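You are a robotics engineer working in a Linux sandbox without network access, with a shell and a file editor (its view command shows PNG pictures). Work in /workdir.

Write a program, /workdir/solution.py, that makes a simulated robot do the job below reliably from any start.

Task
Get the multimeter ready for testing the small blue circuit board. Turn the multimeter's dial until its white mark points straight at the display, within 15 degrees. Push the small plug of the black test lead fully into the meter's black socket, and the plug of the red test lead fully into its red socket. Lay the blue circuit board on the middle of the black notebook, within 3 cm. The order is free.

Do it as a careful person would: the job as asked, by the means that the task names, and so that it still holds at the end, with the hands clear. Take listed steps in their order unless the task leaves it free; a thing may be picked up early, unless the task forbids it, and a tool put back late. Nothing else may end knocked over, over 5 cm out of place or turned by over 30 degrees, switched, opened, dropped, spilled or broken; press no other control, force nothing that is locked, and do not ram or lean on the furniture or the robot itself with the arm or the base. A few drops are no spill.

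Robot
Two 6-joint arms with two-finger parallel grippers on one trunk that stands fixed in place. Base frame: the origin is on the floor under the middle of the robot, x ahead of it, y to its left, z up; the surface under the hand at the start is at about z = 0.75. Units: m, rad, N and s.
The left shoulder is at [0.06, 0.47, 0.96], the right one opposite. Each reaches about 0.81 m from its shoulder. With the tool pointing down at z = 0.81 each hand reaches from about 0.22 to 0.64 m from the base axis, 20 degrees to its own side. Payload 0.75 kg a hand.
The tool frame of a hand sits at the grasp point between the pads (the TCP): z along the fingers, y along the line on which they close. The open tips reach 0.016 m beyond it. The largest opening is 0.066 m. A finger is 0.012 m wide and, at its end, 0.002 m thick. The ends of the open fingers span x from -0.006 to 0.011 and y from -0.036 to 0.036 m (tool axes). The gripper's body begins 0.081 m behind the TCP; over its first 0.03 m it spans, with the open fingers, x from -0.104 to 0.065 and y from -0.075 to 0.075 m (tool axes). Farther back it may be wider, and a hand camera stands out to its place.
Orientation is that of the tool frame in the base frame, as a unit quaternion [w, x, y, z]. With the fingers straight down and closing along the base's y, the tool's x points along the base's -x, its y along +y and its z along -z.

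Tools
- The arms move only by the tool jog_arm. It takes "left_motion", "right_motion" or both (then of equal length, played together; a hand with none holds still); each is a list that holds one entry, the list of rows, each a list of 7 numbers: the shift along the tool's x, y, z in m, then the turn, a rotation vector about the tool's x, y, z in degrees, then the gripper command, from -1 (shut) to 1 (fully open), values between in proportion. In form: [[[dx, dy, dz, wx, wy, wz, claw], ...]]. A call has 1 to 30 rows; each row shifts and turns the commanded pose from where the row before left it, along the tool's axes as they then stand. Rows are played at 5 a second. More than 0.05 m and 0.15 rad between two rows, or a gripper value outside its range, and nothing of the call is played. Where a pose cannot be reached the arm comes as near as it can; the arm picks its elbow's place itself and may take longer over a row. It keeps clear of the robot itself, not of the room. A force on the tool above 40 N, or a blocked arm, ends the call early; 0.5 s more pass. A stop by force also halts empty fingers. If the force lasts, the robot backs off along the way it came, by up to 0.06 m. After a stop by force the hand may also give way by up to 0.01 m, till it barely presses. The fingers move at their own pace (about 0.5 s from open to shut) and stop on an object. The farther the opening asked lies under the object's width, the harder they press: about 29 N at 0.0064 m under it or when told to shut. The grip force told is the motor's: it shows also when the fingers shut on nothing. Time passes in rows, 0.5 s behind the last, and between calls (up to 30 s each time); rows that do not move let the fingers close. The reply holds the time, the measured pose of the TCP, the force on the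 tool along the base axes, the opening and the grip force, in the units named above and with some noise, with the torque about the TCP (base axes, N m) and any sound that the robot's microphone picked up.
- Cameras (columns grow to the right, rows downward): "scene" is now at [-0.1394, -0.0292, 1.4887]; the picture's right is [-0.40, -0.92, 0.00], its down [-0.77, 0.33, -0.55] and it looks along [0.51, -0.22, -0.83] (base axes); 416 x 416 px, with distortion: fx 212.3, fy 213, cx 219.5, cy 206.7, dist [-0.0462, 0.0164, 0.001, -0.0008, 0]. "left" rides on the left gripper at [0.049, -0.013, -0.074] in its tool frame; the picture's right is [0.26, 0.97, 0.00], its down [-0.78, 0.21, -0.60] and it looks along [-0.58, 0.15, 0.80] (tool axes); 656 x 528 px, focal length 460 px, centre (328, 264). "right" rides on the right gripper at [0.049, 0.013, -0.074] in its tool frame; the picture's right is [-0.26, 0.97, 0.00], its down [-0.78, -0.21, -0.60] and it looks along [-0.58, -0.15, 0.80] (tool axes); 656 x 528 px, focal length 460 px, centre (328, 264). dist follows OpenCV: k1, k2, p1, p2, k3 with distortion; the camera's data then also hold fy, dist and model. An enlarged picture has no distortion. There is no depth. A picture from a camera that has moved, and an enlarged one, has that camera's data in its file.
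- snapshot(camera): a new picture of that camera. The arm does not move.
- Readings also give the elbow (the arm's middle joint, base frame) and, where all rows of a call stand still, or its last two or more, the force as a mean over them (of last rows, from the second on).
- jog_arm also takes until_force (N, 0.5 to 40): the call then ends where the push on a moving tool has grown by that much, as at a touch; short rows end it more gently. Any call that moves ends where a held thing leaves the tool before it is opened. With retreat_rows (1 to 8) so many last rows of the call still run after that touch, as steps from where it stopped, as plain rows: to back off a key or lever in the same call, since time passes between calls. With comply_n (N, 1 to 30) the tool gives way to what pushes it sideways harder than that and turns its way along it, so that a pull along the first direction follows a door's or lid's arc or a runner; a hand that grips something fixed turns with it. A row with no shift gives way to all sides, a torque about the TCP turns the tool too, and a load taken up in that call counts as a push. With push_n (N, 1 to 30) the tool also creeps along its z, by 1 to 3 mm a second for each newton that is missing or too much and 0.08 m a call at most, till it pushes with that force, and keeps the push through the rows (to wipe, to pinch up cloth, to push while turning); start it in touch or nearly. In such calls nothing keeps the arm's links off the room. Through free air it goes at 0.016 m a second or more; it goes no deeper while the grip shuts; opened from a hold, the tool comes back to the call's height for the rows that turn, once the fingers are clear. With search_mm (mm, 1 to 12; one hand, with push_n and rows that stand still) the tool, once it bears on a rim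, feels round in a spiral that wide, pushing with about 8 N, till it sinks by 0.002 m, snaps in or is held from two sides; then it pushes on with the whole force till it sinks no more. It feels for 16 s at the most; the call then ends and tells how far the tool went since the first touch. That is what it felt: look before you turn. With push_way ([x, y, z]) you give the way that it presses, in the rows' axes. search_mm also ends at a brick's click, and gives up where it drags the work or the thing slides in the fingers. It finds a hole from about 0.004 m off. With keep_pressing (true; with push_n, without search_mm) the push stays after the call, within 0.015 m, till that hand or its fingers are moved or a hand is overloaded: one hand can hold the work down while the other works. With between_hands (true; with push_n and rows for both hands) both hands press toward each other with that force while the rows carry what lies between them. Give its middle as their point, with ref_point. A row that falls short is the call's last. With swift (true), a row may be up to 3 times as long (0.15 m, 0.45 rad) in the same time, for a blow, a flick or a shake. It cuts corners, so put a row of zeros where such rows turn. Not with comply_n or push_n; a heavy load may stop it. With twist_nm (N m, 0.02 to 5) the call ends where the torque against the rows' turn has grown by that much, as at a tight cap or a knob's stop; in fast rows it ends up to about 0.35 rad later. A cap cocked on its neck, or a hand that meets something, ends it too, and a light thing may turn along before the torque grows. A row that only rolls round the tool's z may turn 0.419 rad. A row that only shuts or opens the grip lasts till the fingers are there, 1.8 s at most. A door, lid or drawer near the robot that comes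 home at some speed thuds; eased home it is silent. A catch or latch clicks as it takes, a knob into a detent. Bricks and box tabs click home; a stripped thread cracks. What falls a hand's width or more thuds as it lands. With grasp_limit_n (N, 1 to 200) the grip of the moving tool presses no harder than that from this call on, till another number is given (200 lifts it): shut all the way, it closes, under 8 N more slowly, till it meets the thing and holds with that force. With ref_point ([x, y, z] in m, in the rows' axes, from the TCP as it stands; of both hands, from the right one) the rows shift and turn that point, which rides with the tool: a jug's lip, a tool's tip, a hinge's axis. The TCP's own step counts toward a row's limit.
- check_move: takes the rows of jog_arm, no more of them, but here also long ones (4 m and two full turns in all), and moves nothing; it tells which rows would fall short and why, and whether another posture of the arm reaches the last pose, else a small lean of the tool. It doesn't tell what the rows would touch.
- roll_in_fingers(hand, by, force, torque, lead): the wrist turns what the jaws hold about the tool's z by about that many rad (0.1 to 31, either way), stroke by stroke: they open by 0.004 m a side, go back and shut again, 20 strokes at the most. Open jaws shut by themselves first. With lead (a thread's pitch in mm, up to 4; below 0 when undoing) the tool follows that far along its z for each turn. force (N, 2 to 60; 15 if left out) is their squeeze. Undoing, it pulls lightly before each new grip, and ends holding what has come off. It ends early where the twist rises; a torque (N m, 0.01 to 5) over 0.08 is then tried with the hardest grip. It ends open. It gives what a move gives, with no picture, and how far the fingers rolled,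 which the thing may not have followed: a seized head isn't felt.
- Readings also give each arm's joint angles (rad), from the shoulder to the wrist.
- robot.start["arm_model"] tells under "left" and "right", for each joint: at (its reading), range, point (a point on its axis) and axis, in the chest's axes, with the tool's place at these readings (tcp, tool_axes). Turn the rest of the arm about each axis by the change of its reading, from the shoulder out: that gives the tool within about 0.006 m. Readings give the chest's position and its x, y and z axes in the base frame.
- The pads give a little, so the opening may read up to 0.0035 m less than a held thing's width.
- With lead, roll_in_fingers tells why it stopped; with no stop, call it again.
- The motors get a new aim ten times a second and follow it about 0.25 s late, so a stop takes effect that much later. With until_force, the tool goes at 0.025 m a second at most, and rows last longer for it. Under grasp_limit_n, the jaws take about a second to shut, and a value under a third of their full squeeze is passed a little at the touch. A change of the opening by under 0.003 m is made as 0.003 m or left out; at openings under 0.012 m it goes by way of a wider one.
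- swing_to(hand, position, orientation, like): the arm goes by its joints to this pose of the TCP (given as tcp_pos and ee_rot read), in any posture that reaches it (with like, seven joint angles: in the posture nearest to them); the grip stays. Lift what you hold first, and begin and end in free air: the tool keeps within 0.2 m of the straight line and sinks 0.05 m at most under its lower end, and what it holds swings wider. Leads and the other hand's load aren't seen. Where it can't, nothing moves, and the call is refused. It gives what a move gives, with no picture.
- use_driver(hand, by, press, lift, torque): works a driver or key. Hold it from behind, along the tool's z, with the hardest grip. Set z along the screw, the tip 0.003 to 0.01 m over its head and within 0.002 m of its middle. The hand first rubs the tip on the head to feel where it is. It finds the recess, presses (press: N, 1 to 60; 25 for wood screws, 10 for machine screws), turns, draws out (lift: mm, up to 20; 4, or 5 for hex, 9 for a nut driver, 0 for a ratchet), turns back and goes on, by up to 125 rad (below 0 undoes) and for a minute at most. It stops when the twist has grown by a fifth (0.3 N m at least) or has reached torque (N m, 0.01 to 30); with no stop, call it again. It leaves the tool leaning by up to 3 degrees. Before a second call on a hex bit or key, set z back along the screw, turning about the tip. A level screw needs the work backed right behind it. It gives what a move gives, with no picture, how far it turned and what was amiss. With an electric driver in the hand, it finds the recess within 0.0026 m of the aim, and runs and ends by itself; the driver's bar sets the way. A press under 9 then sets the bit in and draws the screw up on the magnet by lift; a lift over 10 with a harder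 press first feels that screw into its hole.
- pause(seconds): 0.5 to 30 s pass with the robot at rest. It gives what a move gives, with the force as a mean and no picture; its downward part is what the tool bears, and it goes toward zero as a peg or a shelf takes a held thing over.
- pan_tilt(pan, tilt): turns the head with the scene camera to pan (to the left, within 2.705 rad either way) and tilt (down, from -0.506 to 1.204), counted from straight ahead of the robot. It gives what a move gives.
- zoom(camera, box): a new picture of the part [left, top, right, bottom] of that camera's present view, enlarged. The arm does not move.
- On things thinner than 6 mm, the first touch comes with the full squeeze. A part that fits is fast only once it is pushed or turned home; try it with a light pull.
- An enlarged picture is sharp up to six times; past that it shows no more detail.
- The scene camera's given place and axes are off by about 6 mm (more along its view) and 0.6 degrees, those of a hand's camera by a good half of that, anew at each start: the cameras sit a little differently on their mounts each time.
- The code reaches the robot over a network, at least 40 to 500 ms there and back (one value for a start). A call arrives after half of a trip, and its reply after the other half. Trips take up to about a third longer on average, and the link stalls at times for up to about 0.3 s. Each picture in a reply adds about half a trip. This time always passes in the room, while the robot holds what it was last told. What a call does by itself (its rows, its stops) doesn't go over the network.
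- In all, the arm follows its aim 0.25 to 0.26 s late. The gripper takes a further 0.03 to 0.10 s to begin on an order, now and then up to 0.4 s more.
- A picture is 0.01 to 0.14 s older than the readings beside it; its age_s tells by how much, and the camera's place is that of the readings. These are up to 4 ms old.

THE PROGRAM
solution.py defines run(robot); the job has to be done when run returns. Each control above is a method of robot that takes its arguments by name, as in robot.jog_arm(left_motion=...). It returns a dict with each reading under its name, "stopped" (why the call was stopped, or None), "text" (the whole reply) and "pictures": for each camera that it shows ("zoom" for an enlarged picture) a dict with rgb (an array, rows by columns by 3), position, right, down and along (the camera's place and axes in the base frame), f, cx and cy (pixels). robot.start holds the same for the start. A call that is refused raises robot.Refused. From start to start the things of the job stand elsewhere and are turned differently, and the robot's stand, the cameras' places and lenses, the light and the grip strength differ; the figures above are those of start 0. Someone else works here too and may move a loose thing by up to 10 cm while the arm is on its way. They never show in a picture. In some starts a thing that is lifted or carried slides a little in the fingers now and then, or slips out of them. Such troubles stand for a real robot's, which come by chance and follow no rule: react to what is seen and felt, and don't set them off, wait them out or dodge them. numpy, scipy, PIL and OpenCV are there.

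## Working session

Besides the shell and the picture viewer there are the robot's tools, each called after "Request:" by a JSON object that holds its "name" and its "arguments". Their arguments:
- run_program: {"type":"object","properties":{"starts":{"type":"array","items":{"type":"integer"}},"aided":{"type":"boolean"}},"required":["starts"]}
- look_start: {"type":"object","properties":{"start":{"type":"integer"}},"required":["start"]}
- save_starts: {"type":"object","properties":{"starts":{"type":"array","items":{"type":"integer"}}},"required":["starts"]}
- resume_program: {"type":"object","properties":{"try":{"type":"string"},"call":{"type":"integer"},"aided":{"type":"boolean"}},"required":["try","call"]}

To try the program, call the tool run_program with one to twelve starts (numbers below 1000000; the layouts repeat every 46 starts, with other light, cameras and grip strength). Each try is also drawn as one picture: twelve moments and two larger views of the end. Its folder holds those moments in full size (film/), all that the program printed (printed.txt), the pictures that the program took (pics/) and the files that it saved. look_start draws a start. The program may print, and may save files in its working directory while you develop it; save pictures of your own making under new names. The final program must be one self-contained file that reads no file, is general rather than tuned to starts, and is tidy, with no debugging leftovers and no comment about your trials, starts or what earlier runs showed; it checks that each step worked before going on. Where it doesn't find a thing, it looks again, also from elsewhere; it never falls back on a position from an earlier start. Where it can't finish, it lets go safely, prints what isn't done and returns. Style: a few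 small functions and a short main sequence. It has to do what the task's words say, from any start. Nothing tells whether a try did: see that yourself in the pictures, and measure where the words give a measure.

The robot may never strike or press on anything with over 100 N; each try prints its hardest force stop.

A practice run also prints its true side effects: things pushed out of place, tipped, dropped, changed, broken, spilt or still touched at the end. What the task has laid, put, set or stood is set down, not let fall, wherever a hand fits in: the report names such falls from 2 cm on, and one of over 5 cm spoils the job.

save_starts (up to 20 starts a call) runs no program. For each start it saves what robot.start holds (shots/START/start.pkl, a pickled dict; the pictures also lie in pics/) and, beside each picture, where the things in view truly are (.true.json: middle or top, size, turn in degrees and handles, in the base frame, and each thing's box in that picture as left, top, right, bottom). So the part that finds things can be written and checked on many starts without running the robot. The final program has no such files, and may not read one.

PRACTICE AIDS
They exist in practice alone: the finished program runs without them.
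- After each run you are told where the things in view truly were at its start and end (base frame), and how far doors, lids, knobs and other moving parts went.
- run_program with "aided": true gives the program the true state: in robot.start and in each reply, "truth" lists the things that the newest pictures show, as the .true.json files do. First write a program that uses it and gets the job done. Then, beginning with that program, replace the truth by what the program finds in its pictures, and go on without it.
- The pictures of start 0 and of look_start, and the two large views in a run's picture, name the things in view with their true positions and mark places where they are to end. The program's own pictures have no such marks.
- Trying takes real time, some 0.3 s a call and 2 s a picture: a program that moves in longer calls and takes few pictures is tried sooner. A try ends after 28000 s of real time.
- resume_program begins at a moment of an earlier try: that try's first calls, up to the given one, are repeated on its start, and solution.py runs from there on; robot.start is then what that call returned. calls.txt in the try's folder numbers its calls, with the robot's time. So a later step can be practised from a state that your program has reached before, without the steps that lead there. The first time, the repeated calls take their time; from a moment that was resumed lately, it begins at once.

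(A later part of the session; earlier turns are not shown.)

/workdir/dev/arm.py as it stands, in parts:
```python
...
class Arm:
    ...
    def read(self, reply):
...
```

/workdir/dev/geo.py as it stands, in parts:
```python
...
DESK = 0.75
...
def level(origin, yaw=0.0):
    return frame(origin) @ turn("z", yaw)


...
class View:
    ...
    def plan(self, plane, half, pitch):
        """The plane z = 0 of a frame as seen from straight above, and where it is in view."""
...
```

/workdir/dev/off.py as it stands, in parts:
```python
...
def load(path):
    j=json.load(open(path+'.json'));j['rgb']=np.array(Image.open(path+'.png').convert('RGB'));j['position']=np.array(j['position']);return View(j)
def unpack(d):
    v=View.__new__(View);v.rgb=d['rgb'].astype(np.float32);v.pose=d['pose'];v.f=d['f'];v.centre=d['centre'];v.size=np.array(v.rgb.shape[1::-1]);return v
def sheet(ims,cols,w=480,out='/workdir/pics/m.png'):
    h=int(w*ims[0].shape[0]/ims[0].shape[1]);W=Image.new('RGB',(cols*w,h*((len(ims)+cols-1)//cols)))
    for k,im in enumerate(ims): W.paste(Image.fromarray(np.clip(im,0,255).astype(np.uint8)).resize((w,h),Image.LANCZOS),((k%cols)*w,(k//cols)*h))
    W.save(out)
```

Request:
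{"name": "run_program", "arguments": {"starts": [0,2,3,4,5,7,8,9,10,11,12,13], "aided": true}}

```text
start 0: the program ran to its end; ended at 90 s after 38 calls; force stops 0; side effects: none; picture: runs/019_start0/film.png
truly, at the start (base frame, m): range dial middle [0.349, -0.048, 0.78], turned to 45.0 degrees (shut 0.0, open 270.0); multimeter middle [0.353, -0.048, 0.763], turned -95.0 degrees; salvaged circuit board middle [0.3, -0.166, 0.754], turned -109.0 degrees; notebook middle [0.59, -0.138, 0.756], turned -90.0 degrees; test probe middle [0.348, 0.19, 0.755], turned -90.0 degrees; small battery middle [0.479, 0.138, 0.759], turned -78.0 degrees; case screw middle [0.502, 0.057, 0.756], turned 50.0 degrees; case screw middle [0.516, 0.047, 0.756], turned -50.0 degrees; power resistor middle [0.486, -0.408, 0.758], turned -84.0 degrees; test lead middle [0.27, -0.082, 0.753]; ruler middle [0.426, -0.36, 0.751], turned -90.0 degrees; small battery middle [0.461, 0.196, 0.759], turned -87.0 degrees; test lead middle [0.244, 0.162, 0.743]; case screw middle [0.529, 0.056, 0.756], turned 5.0 degrees; screw tray middle [0.525, 0.05, 0.756], turned -94.0 degrees; small battery middle [0.524, 0.139, 0.759], turned -98.0 degrees
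truly, at the end (base frame, m): range dial middle [0.349, -0.048, 0.78], turned to 45.0 degrees (shut 0.0, open 270.0); test lead plug middle [0.332, -0.259, 0.757], turned 128.0 degrees; multimeter middle [0.353, -0.048, 0.763], turned -95.0 degrees; test lead plug middle [0.207, 0.025, 0.757], turned -1.0 degrees; salvaged circuit board middle [0.3, -0.166, 0.754], turned -109.0 degrees; notebook middle [0.59, -0.138, 0.756], turned -90.0 degrees; test probe middle [0.292, -0.26, 0.755], turned -90.0 degrees; spare circuit board middle [0.37, -0.24, 0.754], turned -90.0 degrees; test probe middle [0.348, 0.19, 0.755], turned -90.0 degrees; test lead middle [0.244, 0.162, 0.743]; steel parts dish middle [0.3, -0.48, 0.771], turned -90.0 degrees; ruler middle [0.426, -0.36, 0.751], turned -90.0 degrees; test lead middle [0.27, -0.082, 0.753]; small battery middle [0.461, 0.196, 0.759], turned -87.0 degrees; small battery middle [0.495, 0.195, 0.759], turned -91.0 degrees; power resistor middle [0.486, -0.408, 0.758], turned -84.0 degrees
truly, parts that move: range dial turns from 0 (shut) to 270 (open) degrees: 45 at the start, 45 to 45 on the way, 45 at the end
left [7, 12, 13, 7] [ 1.4 -1.1 -0.6] [  0.    3.4   5.3 -22.2  25.4 -45.7  -2.5   2.6   0.2  39.5] [1.8 1.8]
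right [11, 11, 12, 11] [ 7.  -2.9 -7.4] [  0.    4.8  -5.3 -56.3  -6.1 -56.2   3.7  -2.7   1.3  -0.3] [1.6 1.7 0.9 0.4]

start 2: the program ran to its end; ended at 90 s after 38 calls; force stops 0; side effects: none; picture: runs/019_start2/film.png
truly, at the start (base frame, m): range dial middle [0.366, -0.05, 0.78], turned to 45.0 degrees (shut 0.0, open 270.0); multimeter middle [0.37, -0.05, 0.763], turned -90.0 degrees; salvaged circuit board middle [0.346, -0.128, 0.754], turned 168.0 degrees; notebook middle [0.603, -0.176, 0.756], turned -180.0 degrees; test probe middle [0.352, 0.14, 0.755], turned -90.0 degrees; test lead middle [0.296, 0.144, 0.752]; small battery middle [0.479, 0.088, 0.759], turned -78.0 degrees; small battery middle [0.461, 0.146, 0.759], turned -87.0 degrees; test lead middle [0.279, -0.054, 0.754]; case screw middle [0.502, 0.008, 0.756], turned 50.0 degrees; small battery middle [0.495, 0.145, 0.759], turned -91.0 degrees; glass fuse middle [0.492, -0.352, 0.757], turned -98.0 degrees; small battery middle [0.524, 0.089, 0.759], turned -98.0 degrees; battery tray middle [0.51, 0.12, 0.758], turned -88.0 degrees; spare circuit board middle [0.37, -0.29, 0.754], turned -90.0 degrees; case screw middle [0.516, -0.003, 0.756], turned -50.0 degrees
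truly, at the end (base frame, m): range dial middle [0.366, -0.05, 0.78], turned to 45.0 degrees (shut 0.0, open 270.0); test lead plug middle [0.367, -0.221, 0.757], turned -66.0 degrees; multimeter middle [0.37, -0.05, 0.763], turned -90.0 degrees; test lead plug middle [0.228, 0.06, 0.757], turned 132.0 degrees; salvaged circuit board middle [0.346, -0.128, 0.754], turned 168.0 degrees; notebook middle [0.603, -0.176, 0.756], turned -180.0 degrees; test probe middle [0.288, -0.31, 0.755], turned -90.0 degrees; spare circuit board middle [0.37, -0.29, 0.754], turned -90.0 degrees; test lead middle [0.296, 0.144, 0.752]; test probe middle [0.352, 0.14, 0.755], turned -90.0 degrees; ruler middle [0.426, -0.41, 0.751], turned -90.0 degrees; steel parts dish middle [0.3, -0.53, 0.771], turned -90.0 degrees; test lead middle [0.279, -0.054, 0.754]; small battery middle [0.461, 0.146, 0.759], turned -87.0 degrees; computer tower middle [0.601, 0.367, 0.935], turned -90.0 degrees; plastic jug middle [0.384, 0.587, 0.818], turned -10.0 degrees
truly, parts that move: range dial turns from 0 (shut) to 270 (open) degrees: 45 at the start, 45 to 45 on the way, 45 at the end
left [12, 13, 11, 12] [ 1.9  3.  -3.3] [ -0.   -2.4   4.4   8.6 -14.4  63.7   2.5   1.1   0.8 -21.1] [1.5 1.3 2.3 1.2]
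right [13, 10, 12, 13] [ 6.2 -0.6 -6.9] [ -0.   -1.6   0.3 -14.1 -36.3  24.4   2.2   0.9   3.5  -4.2] [1.4 1.9 1.2 2.2]

start 3: the program ran to its end; ended at 91 s after 39 calls; force stops 0; side effects: none; picture: runs/019_start3/film.png
truly, at the start (base frame, m): range dial middle [0.28, -0.019, 0.78], turned to 45.0 degrees (shut 0.0, open 270.0); test lead plug middle [0.408, -0.117, 0.758], turned 94.0 degrees; multimeter middle [0.276, -0.019, 0.763], turned 95.0 degrees; salvaged circuit board middle [0.39, -0.036, 0.754], turned -16.0 degrees; notebook middle [0.56, -0.13, 0.756], turned -90.0 degrees; spare circuit board middle [0.37, -0.24, 0.754], turned -90.0 degrees; test probe middle [0.292, -0.26, 0.755], turned -89.0 degrees; glass fuse middle [0.492, -0.303, 0.757], turned -98.0 degrees; ruler middle [0.426, -0.36, 0.751], turned -90.0 degrees; blown fuse middle [0.532, -0.304, 0.757], turned -88.0 degrees; test lead middle [0.285, -0.018, 0.758]; glass fuse middle [0.572, -0.305, 0.757], turned -78.0 degrees; test probe middle [0.348, 0.19, 0.755], turned -90.0 degrees; parts tray middle [0.535, -0.37, 0.758], turned -92.0 degrees; test lead middle [0.285, 0.225, 0.753]; power resistor middle [0.53, -0.41, 0.758], turned -89.0 degrees
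truly, at the end (base frame, m): range dial middle [0.28, -0.019, 0.78], turned to 45.0 degrees (shut 0.0, open 270.0); test lead plug middle [0.408, -0.117, 0.758], turned 94.0 degrees; multimeter middle [0.276, -0.019, 0.763], turned 95.0 degrees; test lead plug middle [0.222, 0.096, 0.757], turned -93.0 degrees; salvaged circuit board middle [0.39, -0.036, 0.754], turned -16.0 degrees; notebook middle [0.56, -0.13, 0.756], turned -90.0 degrees; test probe middle [0.292, -0.26, 0.755], turned -89.0 degrees; test lead middle [0.285, 0.225, 0.753]; spare circuit board middle [0.37, -0.24, 0.754], turned -90.0 degrees; test probe middle [0.348, 0.19, 0.755], turned -90.0 degrees; steel parts dish middle [0.3, -0.48, 0.771], turned -90.0 degrees; ruler middle [0.426, -0.36, 0.751], turned -90.0 degrees; small battery middle [0.461, 0.196, 0.759], turned -87.0 degrees; glass fuse middle [0.492, -0.303, 0.757], turned -98.0 degrees; power resistor middle [0.486, -0.408, 0.758], turned -84.0 degrees; small battery middle [0.495, 0.195, 0.759], turned -91.0 degrees
truly, parts that move: range dial turns from 0 (shut) to 270 (open) degrees: 45 at the start, 45 to 45 on the way, 45 at the end
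left [10, 11, 11, 12] [ 0.9 -0.7  0.7] [  0.    5.   -1.3   0.9 -12.8  54.2   0.7   0.   -0.2  16.6] [1.2 2.9 3.2 3. ]
right [8, 6, 13, 8] [-6.9 -4.   3.2] [ 0.   2.4  1.1 -7.1  0.3 49.5  4.5 -0.8  0.9 54.1] [2.6 0.4 3.2]

start 4: the program ran to its end; ended at 78 s after 38 calls; force stops 0; side effects: none; picture: runs/019_start4/film.png
truly, at the start (base frame, m): range dial middle [0.293, 0.042, 0.78], turned to 45.0 degrees (shut 0.0, open 270.0); test lead plug middle [0.408, -0.195, 0.757], turned 59.0 degrees; multimeter middle [0.297, 0.042, 0.763], turned -83.0 degrees; test lead plug middle [0.445, 0.1, 0.757], turned -105.0 degrees; salvaged circuit board middle [0.281, -0.157, 0.754], turned 53.0 degrees; notebook middle [0.609, -0.122, 0.756], turned 10.0 degrees; spare circuit board middle [0.42, -0.24, 0.754], turned -90.0 degrees; test probe middle [0.342, -0.26, 0.755], turned -90.0 degrees; ruler middle [0.476, -0.36, 0.751], turned -90.0 degrees; glass fuse middle [0.542, -0.302, 0.757], turned -98.0 degrees; blown fuse middle [0.582, -0.304, 0.757], turned -88.0 degrees; power resistor middle [0.536, -0.408, 0.758], turned -84.0 degrees; test probe middle [0.402, 0.19, 0.755], turned -89.0 degrees; steel parts dish middle [0.35, -0.48, 0.771], turned -90.0 degrees; test lead middle [0.322, -0.042, 0.752]; parts tray middle [0.585, -0.37, 0.758], turned -92.0 degrees
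truly, at the end (base frame, m): range dial middle [0.293, 0.042, 0.78], turned to 45.0 degrees (shut 0.0, open 270.0); test lead plug middle [0.408, -0.195, 0.757], turned 59.0 degrees; multimeter middle [0.297, 0.042, 0.763], turned -83.0 degrees; test lead plug middle [0.445, 0.1, 0.757], turned -105.0 degrees; salvaged circuit board middle [0.281, -0.157, 0.754], turned 53.0 degrees; notebook middle [0.609, -0.122, 0.756], turned 10.0 degrees; test probe middle [0.342, -0.26, 0.755], turned -90.0 degrees; spare circuit board middle [0.42, -0.24, 0.754], turned -90.0 degrees; test lead middle [0.416, 0.233, 0.757]; test probe middle [0.402, 0.19, 0.755], turned -89.0 degrees; steel parts dish middle [0.35, -0.48, 0.771], turned -90.0 degrees; ruler middle [0.476, -0.36, 0.751], turned -90.0 degrees; test lead middle [0.322, -0.042, 0.752]; small battery middle [0.511, 0.196, 0.759], turned -87.0 degrees; glass fuse middle [0.542, -0.302, 0.757], turned -98.0 degrees; power resistor middle [0.536, -0.408, 0.758], turned -84.0 degrees
truly, parts that move: range dial turns from 0 (shut) to 270 (open) degrees: 45 at the start, 45 to 45 on the way, 45 at the end
left [8, 10, 14, 11] [ 0.9 -0.4 -0.5] [  0.   -1.6  -2.2   8.3  19.7 -13.4  -0.8  -0.2   0.1   8.1] [1.2 1.3 1.8 2.3]
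right [13, 11, 13, 9] [ 2.1 -0.6  0.2] [ -0.    3.4  -4.8   9.6  24.8 -28.5   1.8  -2.   -0.4   6.1] [0.4 1.  1.1 1. ]

start 5: the program ran to its end; ended at 85 s after 38 calls; force stops 0; side effects: none; picture: runs/019_start5/film.png
truly, at the start (base frame, m): range dial middle [0.415, -0.021, 0.78], turned to 45.0 degrees (shut 0.0, open 270.0); test lead plug middle [0.361, -0.161, 0.757], turned 60.0 degrees; multimeter middle [0.416, -0.017, 0.763], turned -20.0 degrees; test lead plug middle [0.284, 0.18, 0.757], turned 28.0 degrees; salvaged circuit board middle [0.433, -0.126, 0.754], turned 111.0 degrees; notebook middle [0.627, -0.116, 0.756], turned -112.0 degrees; test probe middle [0.342, -0.26, 0.755], turned -90.0 degrees; spare circuit board middle [0.42, -0.24, 0.754], turned -90.0 degrees; test lead middle [0.255, -0.049, 0.743]; glass fuse middle [0.542, -0.303, 0.757], turned -98.0 degrees; ruler middle [0.476, -0.36, 0.751], turned -90.0 degrees; blown fuse middle [0.582, -0.304, 0.757], turned -88.0 degrees; test probe middle [0.398, 0.19, 0.755], turned -90.0 degrees; test lead middle [0.304, 0.242, 0.75]; glass fuse middle [0.622, -0.305, 0.757], turned -78.0 degrees; parts tray middle [0.585, -0.37, 0.758], turned -92.0 degrees
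truly, at the end (base frame, m): range dial middle [0.415, -0.021, 0.78], turned to 45.0 degrees (shut 0.0, open 270.0); test lead plug middle [0.361, -0.161, 0.757], turned 60.0 degrees; multimeter middle [0.416, -0.017, 0.763], turned -20.0 degrees; test lead plug middle [0.284, 0.18, 0.757], turned 28.0 degrees; salvaged circuit board middle [0.433, -0.126, 0.754], turned 111.0 degrees; notebook middle [0.627, -0.116, 0.756], turned -112.0 degrees; test lead middle [0.304, 0.242, 0.75]; test probe middle [0.342, -0.26, 0.755], turned -90.0 degrees; test probe middle [0.398, 0.19, 0.755], turned -90.0 degrees; spare circuit board middle [0.42, -0.24, 0.754], turned -90.0 degrees; steel parts dish middle [0.35, -0.48, 0.771], turned -90.0 degrees; ruler middle [0.476, -0.36, 0.751], turned -90.0 degrees; test lead middle [0.255, -0.049, 0.743]; small battery middle [0.511, 0.196, 0.759], turned -87.0 degrees; glass fuse middle [0.542, -0.303, 0.757], turned -98.0 degrees; power resistor middle [0.536, -0.408, 0.758], turned -84.0 degrees
truly, parts that move: range dial turns from 0 (shut) to 270 (open) degrees: 45 at the start, 45 to 45 on the way, 45 at the end
left [13, 12, 11, 13] [ 0.8  3.1 -4.7] [  0.   -2.5   5.7   1.9  26.  -12.8  -4.5   0.1   1.1 -38.9] [0.7 0.5 0.7 0.5]
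right [14, 12, 11, 7] [ 2.2 -0.  -3.8] [ 0.  -1.3 -3.3 51.1 23.5 17.7 -1.3 -2.4  0.7 -3.5] [0.7 0.8 1.1]

start 7: the program ran to its end; ended at 79 s after 38 calls; force stops 0; side effects: none; picture: runs/019_start7/film.png
truly, at the start (base frame, m): range dial middle [0.364, -0.011, 0.78], turned to 45.0 degrees (shut 0.0, open 270.0); multimeter middle [0.36, -0.011, 0.763], turned 96.0 degrees; salvaged circuit board middle [0.307, -0.092, 0.754], turned -103.0 degrees; notebook middle [0.561, -0.112, 0.756], turned 84.0 degrees; test lead middle [0.297, 0.233, 0.754]; test probe middle [0.35, 0.24, 0.756], turned -90.0 degrees; small battery middle [0.479, 0.188, 0.759], turned -78.0 degrees; case screw middle [0.502, 0.107, 0.756], turned 50.0 degrees; test probe middle [0.292, -0.21, 0.755], turned -89.0 degrees; case screw middle [0.516, 0.097, 0.756], turned -50.0 degrees; spare circuit board middle [0.37, -0.19, 0.754], turned -90.0 degrees; small battery middle [0.461, 0.246, 0.759], turned -87.0 degrees; screw tray middle [0.525, 0.1, 0.756], turned -94.0 degrees; case screw middle [0.529, 0.106, 0.756], turned 5.0 degrees; small battery middle [0.524, 0.189, 0.759], turned -98.0 degrees; case screw middle [0.544, 0.094, 0.756], turned -10.0 degrees
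truly, at the end (base frame, m): range dial middle [0.364, -0.011, 0.78], turned to 45.0 degrees (shut 0.0, open 270.0); test lead plug middle [0.27, 0.026, 0.757], turned 11.0 degrees; multimeter middle [0.36, -0.011, 0.763], turned 96.0 degrees; test lead plug middle [0.277, 0.172, 0.757], turned 91.0 degrees; salvaged circuit board middle [0.307, -0.092, 0.754], turned -103.0 degrees; notebook middle [0.561, -0.112, 0.756], turned 84.0 degrees; test lead middle [0.297, 0.233, 0.754]; test probe middle [0.292, -0.21, 0.755], turned -89.0 degrees; test probe middle [0.35, 0.24, 0.756], turned -90.0 degrees; steel parts dish middle [0.3, -0.43, 0.771], turned -90.0 degrees; spare circuit board middle [0.37, -0.19, 0.754], turned -90.0 degrees; ruler middle [0.426, -0.31, 0.751], turned -90.0 degrees; small battery middle [0.461, 0.246, 0.759], turned -87.0 degrees; power resistor middle [0.486, -0.358, 0.758], turned -84.0 degrees; glass fuse middle [0.492, -0.253, 0.757], turned -98.0 degrees; computer power button middle [0.455, 0.547, 1.121], slid to -0.0 (shut 0.0, open 0.002)
truly, parts that move: range dial turns from 0 (shut) to 270 (open) degrees: 45 at the start, 45 to 45 on the way, 45 at the end; computer power button slides from 0 (shut) to 2 (open) mm: -0 at the start, -0 to -0 on the way, -0 at the end
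left [10, 13, 12, 7] [-0.2  2.2  0.3] [  0.   -3.8  16.7 -15.7 -32.8 -15.4  -0.1   1.7  -0.2 -28.3] [1.9 0.4 0.8]
right [11, 7, 13, 7] [ 5.8 -1.6 -3.6] [ -0.    3.4  -7.9 -23.2  20.   -0.1  -9.7   2.6  -0.7 -13.4] [0.7 0.7]

start 8: the program ran to its end; ended at 84 s after 39 calls; force stops 0; side effects: none; picture: runs/019_start8/film.png
truly, at the start (base frame, m): range dial middle [0.352, 0.066, 0.78], turned to 45.0 degrees (shut 0.0, open 270.0); test lead plug middle [0.384, -0.009, 0.757], turned 13.0 degrees; multimeter middle [0.348, 0.067, 0.763], turned 82.0 degrees; salvaged circuit board middle [0.291, -0.024, 0.754], turned -119.0 degrees; notebook middle [0.574, 0.005, 0.756], turned 92.0 degrees; test probe middle [0.342, -0.16, 0.755], turned -89.0 degrees; test lead middle [0.291, 0.249, 0.741]; test lead middle [0.26, 0.084, 0.752]; spare circuit board middle [0.42, -0.14, 0.754], turned -90.0 degrees; test probe middle [0.398, 0.29, 0.755], turned -90.0 degrees; small battery middle [0.529, 0.238, 0.759], turned -78.0 degrees; small battery middle [0.511, 0.296, 0.759], turned -87.0 degrees; case screw middle [0.552, 0.157, 0.756], turned 50.0 degrees; small battery middle [0.545, 0.295, 0.759], turned -91.0 degrees; ruler middle [0.476, -0.26, 0.751], turned -90.0 degrees; case screw middle [0.566, 0.147, 0.756], turned -50.0 degrees
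truly, at the end (base frame, m): range dial middle [0.352, 0.066, 0.78], turned to 45.0 degrees (shut 0.0, open 270.0); test lead plug middle [0.384, -0.009, 0.757], turned 13.0 degrees; multimeter middle [0.348, 0.067, 0.763], turned 82.0 degrees; test lead plug middle [0.246, 0.084, 0.758], turned -26.0 degrees; salvaged circuit board middle [0.291, -0.024, 0.754], turned -119.0 degrees; notebook middle [0.574, 0.005, 0.756], turned 92.0 degrees; test lead middle [0.291, 0.249, 0.741]; steel parts dish middle [0.35, -0.38, 0.771], turned -90.0 degrees; test probe middle [0.398, 0.29, 0.755], turned -90.0 degrees; test probe middle [0.342, -0.16, 0.755], turned -89.0 degrees; test lead middle [0.26, 0.084, 0.752]; ruler middle [0.476, -0.26, 0.751], turned -90.0 degrees; spare circuit board middle [0.42, -0.14, 0.754], turned -90.0 degrees; small battery middle [0.511, 0.296, 0.759], turned -87.0 degrees; small battery middle [0.529, 0.238, 0.759], turned -78.0 degrees; small battery middle [0.545, 0.295, 0.759], turned -91.0 degrees
truly, parts that move: range dial turns from 0 (shut) to 270 (open) degrees: 45 at the start, 45 to 45 on the way, 45 at the end
left [12, 13, 14, 13] [-4.7  5.7  4.7] [ -0.    1.7 -12.8  56.7  23.4  56.1   1.8   0.6  -1.5 -49. ] [2.  2.3 1.9 2.1]
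right [10, 8, 13, 13] [ 2.6 -0.6 -1.9] [ -0.    6.3  -3.6 -34.7  33.5  15.6   0.1   1.4   0.5  -0.8] [2.  2.2 2.8 1.6]

start 9: the program ran to its end; ended at 85 s after 39 calls; force stops 0; side effects: none; picture: runs/019_start9/film.png
truly, at the start (base frame, m): range dial middle [0.386, 0.045, 0.78], turned to 45.0 degrees (shut 0.0, open 270.0); multimeter middle [0.385, 0.041, 0.763], turned 168.0 degrees; salvaged circuit board middle [0.405, -0.08, 0.754], turned 131.0 degrees; notebook middle [0.59, -0.097, 0.756], turned -78.0 degrees; test lead middle [0.309, 0.236, 0.752]; test probe middle [0.348, 0.24, 0.755], turned -90.0 degrees; small battery middle [0.479, 0.188, 0.759], turned -78.0 degrees; small battery middle [0.461, 0.246, 0.759], turned -87.0 degrees; case screw middle [0.502, 0.108, 0.756], turned 50.0 degrees; spare circuit board middle [0.37, -0.19, 0.754], turned -90.0 degrees; small battery middle [0.495, 0.245, 0.759], turned -91.0 degrees; case screw middle [0.516, 0.097, 0.756], turned -50.0 degrees; small battery middle [0.524, 0.189, 0.759], turned -98.0 degrees; test probe middle [0.292, -0.21, 0.755], turned -90.0 degrees; battery tray middle [0.51, 0.22, 0.758], turned -88.0 degrees; case screw middle [0.529, 0.106, 0.756], turned 5.0 degrees
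truly, at the end (base frame, m): range dial middle [0.386, 0.045, 0.78], turned to 45.0 degrees (shut 0.0, open 270.0); test lead plug middle [0.315, -0.106, 0.757], turned -32.0 degrees; multimeter middle [0.385, 0.041, 0.763], turned 168.0 degrees; test lead plug middle [0.241, 0.051, 0.757], turned -122.0 degrees; salvaged circuit board middle [0.405, -0.08, 0.754], turned 131.0 degrees; notebook middle [0.59, -0.097, 0.756], turned -78.0 degrees; test lead middle [0.309, 0.236, 0.752]; test probe middle [0.348, 0.24, 0.755], turned -90.0 degrees; test probe middle [0.292, -0.21, 0.755], turned -90.0 degrees; steel parts dish middle [0.3, -0.43, 0.771], turned -90.0 degrees; spare circuit board middle [0.37, -0.19, 0.754], turned -90.0 degrees; ruler middle [0.426, -0.31, 0.751], turned -90.0 degrees; small battery middle [0.461, 0.246, 0.759], turned -87.0 degrees; glass fuse middle [0.492, -0.252, 0.757], turned -98.0 degrees; small battery middle [0.495, 0.245, 0.759], turned -91.0 degrees; small battery middle [0.479, 0.188, 0.759], turned -78.0 degrees
truly, parts that move: range dial turns from 0 (shut) to 270 (open) degrees: 45 at the start, 45 to 45 on the way, 45 at the end
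left [11, 13, 7, 13] [-0.4  0.3  1.3] [ -0.   -1.3   4.8 -43.8  10.6  23.1   0.   -0.4  -0.5  -4.4] [1.7 0.7 2.3]
right [12, 11, 13, 13] [ 0.9 -0.4 -7.9] [  0.    2.8 -10.6  31.8 -13.2  21.7   0.7   1.6   1.6  -0.7] [3.4 1.2 2.9 1.2]

start 10: the program ran to its end; ended at 90 s after 38 calls; force stops 0; side effects: none; picture: runs/019_start10/film.png
truly, at the start (base frame, m): range dial middle [0.432, -0.008, 0.78], turned to 45.0 degrees (shut 0.0, open 270.0); multimeter middle [0.428, -0.008, 0.763], turned 91.0 degrees; salvaged circuit board middle [0.356, -0.157, 0.754], turned -37.0 degrees; notebook middle [0.647, -0.083, 0.756], turned -91.0 degrees; test probe middle [0.342, -0.26, 0.755], turned -89.0 degrees; spare circuit board middle [0.42, -0.24, 0.754], turned -90.0 degrees; test lead middle [0.315, 0.203, 0.754]; test probe middle [0.398, 0.19, 0.755], turned -90.0 degrees; test lead middle [0.248, 0.033, 0.73]; small battery middle [0.529, 0.138, 0.759], turned -78.0 degrees; small battery middle [0.511, 0.196, 0.759], turned -87.0 degrees; case screw middle [0.552, 0.058, 0.756], turned 50.0 degrees; small battery middle [0.545, 0.195, 0.759], turned -91.0 degrees; case screw middle [0.566, 0.047, 0.756], turned -50.0 degrees; battery tray middle [0.56, 0.17, 0.758], turned -88.0 degrees; small battery middle [0.574, 0.139, 0.759], turned -98.0 degrees
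truly, at the end (base frame, m): range dial middle [0.463, -0.049, 0.78], turned to 45.0 degrees (shut 0.0, open 270.0); test lead plug middle [0.323, 0.019, 0.757], turned -52.0 degrees; multimeter middle [0.459, -0.049, 0.763], turned 90.0 degrees; test lead plug middle [0.291, 0.132, 0.757], turned 49.0 degrees; salvaged circuit board middle [0.356, -0.157, 0.754], turned -37.0 degrees; notebook middle [0.647, -0.083, 0.756], turned -91.0 degrees; test probe middle [0.342, -0.26, 0.755], turned -89.0 degrees; test lead middle [0.315, 0.203, 0.754]; test probe middle [0.398, 0.19, 0.755], turned -90.0 degrees; spare circuit board middle [0.42, -0.24, 0.754], turned -90.0 degrees; steel parts dish middle [0.35, -0.48, 0.771], turned -90.0 degrees; ruler middle [0.476, -0.36, 0.751], turned -90.0 degrees; small battery middle [0.511, 0.196, 0.759], turned -87.0 degrees; glass fuse middle [0.542, -0.302, 0.757], turned -98.0 degrees; test lead middle [0.248, 0.033, 0.73]; small battery middle [0.545, 0.195, 0.759], turned -91.0 degrees
truly, parts that move: range dial turns from 0 (shut) to 270 (open) degrees: 45 at the start, 45 to 45 on the way, 45 at the end
left [12, 13, 7, 14] [ 0.2 -1.2 -4. ] [  0.  -21.   41.5  60.6  15.3 -23.6   1.3  -0.    0.3  15.3] [ 1.7  1.8 55. ]
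right [13, 7, 6, 7] [-0.8  0.1 -1.6] [  0.   -0.4  -1.6  -3.3 -28.4   0.2   0.8  -0.7   0.1   0. ] [0.1]

start 11: the program ran to its end; ended at 92 s after 38 calls; force stops 0; side effects: none; picture: runs/019_start11/film.png
truly, at the start (base frame, m): range dial middle [0.352, 0.102, 0.78], turned to 45.0 degrees (shut 0.0, open 270.0); multimeter middle [0.348, 0.103, 0.763], turned 76.0 degrees; salvaged circuit board middle [0.346, -0.042, 0.754], turned -86.0 degrees; notebook middle [0.563, -0.056, 0.756], turned 89.0 degrees; test probe middle [0.35, 0.24, 0.756], turned -90.0 degrees; small battery middle [0.479, 0.188, 0.759], turned -78.0 degrees; small battery middle [0.461, 0.246, 0.759], turned -87.0 degrees; spare circuit board middle [0.37, -0.19, 0.754], turned -90.0 degrees; test probe middle [0.292, -0.21, 0.755], turned -89.0 degrees; small battery middle [0.495, 0.245, 0.759], turned -91.0 degrees; test lead middle [0.324, 0.301, 0.753]; battery tray middle [0.51, 0.22, 0.758], turned -88.0 degrees; small battery middle [0.524, 0.189, 0.759], turned -98.0 degrees; case screw middle [0.502, 0.107, 0.756], turned 50.0 degrees; small battery middle [0.529, 0.245, 0.759], turned -95.0 degrees; case screw middle [0.529, 0.106, 0.756], turned 5.0 degrees
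truly, at the end (base frame, m): range dial middle [0.352, 0.102, 0.78], turned to 45.0 degrees (shut 0.0, open 270.0); test lead plug middle [0.282, -0.001, 0.757], turned -164.0 degrees; multimeter middle [0.348, 0.103, 0.763], turned 76.0 degrees; test lead plug middle [0.261, 0.197, 0.757], turned -79.0 degrees; salvaged circuit board middle [0.346, -0.042, 0.754], turned -86.0 degrees; notebook middle [0.563, -0.056, 0.756], turned 89.0 degrees; test lead middle [0.324, 0.301, 0.753]; test probe middle [0.35, 0.24, 0.756], turned -90.0 degrees; test probe middle [0.292, -0.21, 0.755], turned -89.0 degrees; steel parts dish middle [0.3, -0.43, 0.771], turned -90.0 degrees; spare circuit board middle [0.37, -0.19, 0.754], turned -90.0 degrees; ruler middle [0.426, -0.31, 0.751], turned -90.0 degrees; small battery middle [0.461, 0.246, 0.759], turned -87.0 degrees; power resistor middle [0.486, -0.358, 0.758], turned -84.0 degrees; glass fuse middle [0.492, -0.253, 0.757], turned -98.0 degrees; small battery middle [0.495, 0.245, 0.759], turned -91.0 degrees
truly, parts that move: range dial turns from 0 (shut) to 270 (open) degrees: 45 at the start, 45 to 45 on the way, 45 at the end
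left [13, 11, 14, 13] [0.7 0.2 0. ] [ 0.  -2.   0.5 49.4 27.9 18.6  0.6  1.2 -0.3 -0.9] [1.  0.8 2.6 1.7]
right [10, 9, 14, 6] [ 0.4 -1.1 -0.4] [-0.   0.5 -2.4 34.8 24.7 10.1 -0.4  1.3  0.1 16. ] [0.6 1.2 1.2]

start 12: the program ran to its end; ended at 80 s after 38 calls; force stops 0; side effects: none; picture: runs/019_start12/film.png
truly, at the start (base frame, m): range dial middle [0.442, -0.011, 0.78], turned to 45.0 degrees (shut 0.0, open 270.0); test lead plug middle [0.391, -0.122, 0.757], turned 53.0 degrees; multimeter middle [0.442, -0.007, 0.763], turned -1.0 degrees; test lead plug middle [0.297, 0.095, 0.757], turned 104.0 degrees; salvaged circuit board middle [0.435, -0.119, 0.754], turned 0.0 degrees; notebook middle [0.64, -0.118, 0.756], turned 94.0 degrees; test probe middle [0.342, -0.26, 0.755], turned -90.0 degrees; spare circuit board middle [0.42, -0.24, 0.754], turned -90.0 degrees; test lead middle [0.323, -0.005, 0.753]; test lead middle [0.351, 0.17, 0.752]; ruler middle [0.476, -0.36, 0.751], turned -90.0 degrees; glass fuse middle [0.542, -0.303, 0.757], turned -98.0 degrees; test probe middle [0.402, 0.19, 0.755], turned -90.0 degrees; blown fuse middle [0.582, -0.304, 0.757], turned -88.0 degrees; steel parts dish middle [0.35, -0.48, 0.771], turned -90.0 degrees; power resistor middle [0.536, -0.408, 0.758], turned -84.0 degrees
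truly, at the end (base frame, m): range dial middle [0.442, -0.011, 0.78], turned to 45.0 degrees (shut 0.0, open 270.0); test lead plug middle [0.391, -0.122, 0.757], turned 53.0 degrees; multimeter middle [0.442, -0.007, 0.763], turned -1.0 degrees; test lead plug middle [0.297, 0.095, 0.757], turned 104.0 degrees; salvaged circuit board middle [0.435, -0.119, 0.754], turned 0.0 degrees; notebook middle [0.64, -0.118, 0.756], turned 94.0 degrees; test probe middle [0.342, -0.26, 0.755], turned -90.0 degrees; test lead middle [0.351, 0.17, 0.752]; test probe middle [0.402, 0.19, 0.755], turned -90.0 degrees; spare circuit board middle [0.42, -0.24, 0.754], turned -90.0 degrees; steel parts dish middle [0.35, -0.48, 0.771], turned -90.0 degrees; ruler middle [0.476, -0.36, 0.751], turned -90.0 degrees; small battery middle [0.511, 0.196, 0.759], turned -87.0 degrees; glass fuse middle [0.542, -0.303, 0.757], turned -98.0 degrees; power resistor middle [0.536, -0.408, 0.758], turned -84.0 degrees; test lead middle [0.323, -0.005, 0.753]
truly, parts that move: range dial turns from 0 (shut) to 270 (open) degrees: 45 at the start, 45 to 45 on the way, 45 at the end
left [12, 11, 10, 14] [-3.3  0.6  2.5] [ -0.    3.    0.1 -63.   13.7  35.3   0.2  -2.8  -0.7 -35. ] [1.6 1.5 1.7 0.6]
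right [13, 12, 14, 8] [-0.3 -0.1  2.5] [ -0.   -1.4  -2.2  41.2 -16.6  75.   -0.1  -0.1  -1.1   1.5] [1.7 0.7 1.2 1. ]

start 13: the program ran to its end; ended at 79 s after 37 calls; force stops 0; side effects: none; picture: runs/019_start13/film.png
truly, at the start (base frame, m): range dial middle [0.417, -0.006, 0.78], turned to 45.0 degrees (shut 0.0, open 270.0); multimeter middle [0.416, -0.002, 0.763], turned 12.0 degrees; test lead plug middle [0.34, 0.117, 0.757], turned -165.0 degrees; salvaged circuit board middle [0.401, -0.131, 0.754], turned 86.0 degrees; notebook middle [0.626, -0.076, 0.756], turned 14.0 degrees; test probe middle [0.34, -0.21, 0.756], turned -90.0 degrees; spare circuit board middle [0.42, -0.19, 0.754], turned -90.0 degrees; test probe middle [0.398, 0.24, 0.755], turned -90.0 degrees; test lead middle [0.417, 0.245, 0.753]; small battery middle [0.529, 0.188, 0.759], turned -78.0 degrees; case screw middle [0.552, 0.108, 0.756], turned 50.0 degrees; ruler middle [0.476, -0.31, 0.751], turned -90.0 degrees; small battery middle [0.511, 0.246, 0.759], turned -87.0 degrees; case screw middle [0.566, 0.097, 0.756], turned -50.0 degrees; glass fuse middle [0.542, -0.252, 0.757], turned -98.0 degrees; test lead middle [0.222, -0.036, 0.68]
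truly, at the end (base frame, m): range dial middle [0.417, -0.006, 0.78], turned to 45.0 degrees (shut 0.0, open 270.0); test lead plug middle [0.231, -0.06, 0.757], turned -158.0 degrees; multimeter middle [0.416, -0.002, 0.763], turned 12.0 degrees; test lead plug middle [0.34, 0.117, 0.757], turned -165.0 degrees; salvaged circuit board middle [0.401, -0.131, 0.754], turned 86.0 degrees; notebook middle [0.626, -0.076, 0.756], turned 14.0 degrees; test probe middle [0.34, -0.21, 0.756], turned -90.0 degrees; test probe middle [0.398, 0.24, 0.755], turned -90.0 degrees; steel parts dish middle [0.35, -0.43, 0.771], turned -90.0 degrees; test lead middle [0.417, 0.245, 0.753]; spare circuit board middle [0.42, -0.19, 0.754], turned -90.0 degrees; ruler middle [0.476, -0.31, 0.751], turned -90.0 degrees; small battery middle [0.511, 0.246, 0.759], turned -87.0 degrees; small battery middle [0.545, 0.245, 0.759], turned -91.0 degrees; small battery middle [0.529, 0.188, 0.759], turned -78.0 degrees; glass fuse middle [0.542, -0.252, 0.757], turned -98.0 degrees
truly, parts that move: range dial turns from 0 (shut) to 270 (open) degrees: 45 at the start, 45 to 45 on the way, 45 at the end
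left [13, 12, 12, 10] [-2.5 -0.2  2.5] [ 0.  -2.7 -2.4 14.4 24.2 27.2  1.  -2.  -0.5 -5.9] [1.4 2.1 1.8 2. ]
right [6, 14, 9, 13] [-6.  -3.   1.6] [  0.   -1.    4.  -45.8 -24.9 -40.3  -1.2   4.9  -1.3  57.2] [1.8 1.9 1.3]
```

```bash
cd /workdir && cat > a17.py <<'EOF'
exec(''.join(open(f'dev/{n}.py').read() for n in ('geo','dbg','meter','shape','arm','plug','off')))
ims=[]
for run in sorted(glob.glob('runs/019_*')):
    V=pickle.load(open(run+'/views.pkl','rb'))
    plane=level([0.45,0.05,DESK],-90);out=None
    for d in [d for d in V if d['tag']=='wide']+[d for d in V if d['tag']=='zoom']:
        im,seen=unpack(d).plan(plane,(0.42,0.33),0.0013)
        out=im*seen[...,None] if out is None else np.where(seen[...,None],im,out)
    ims.append(out)
sheet(ims,3,640)
EOF
python3 a17.py
```

```text
(no output)
```

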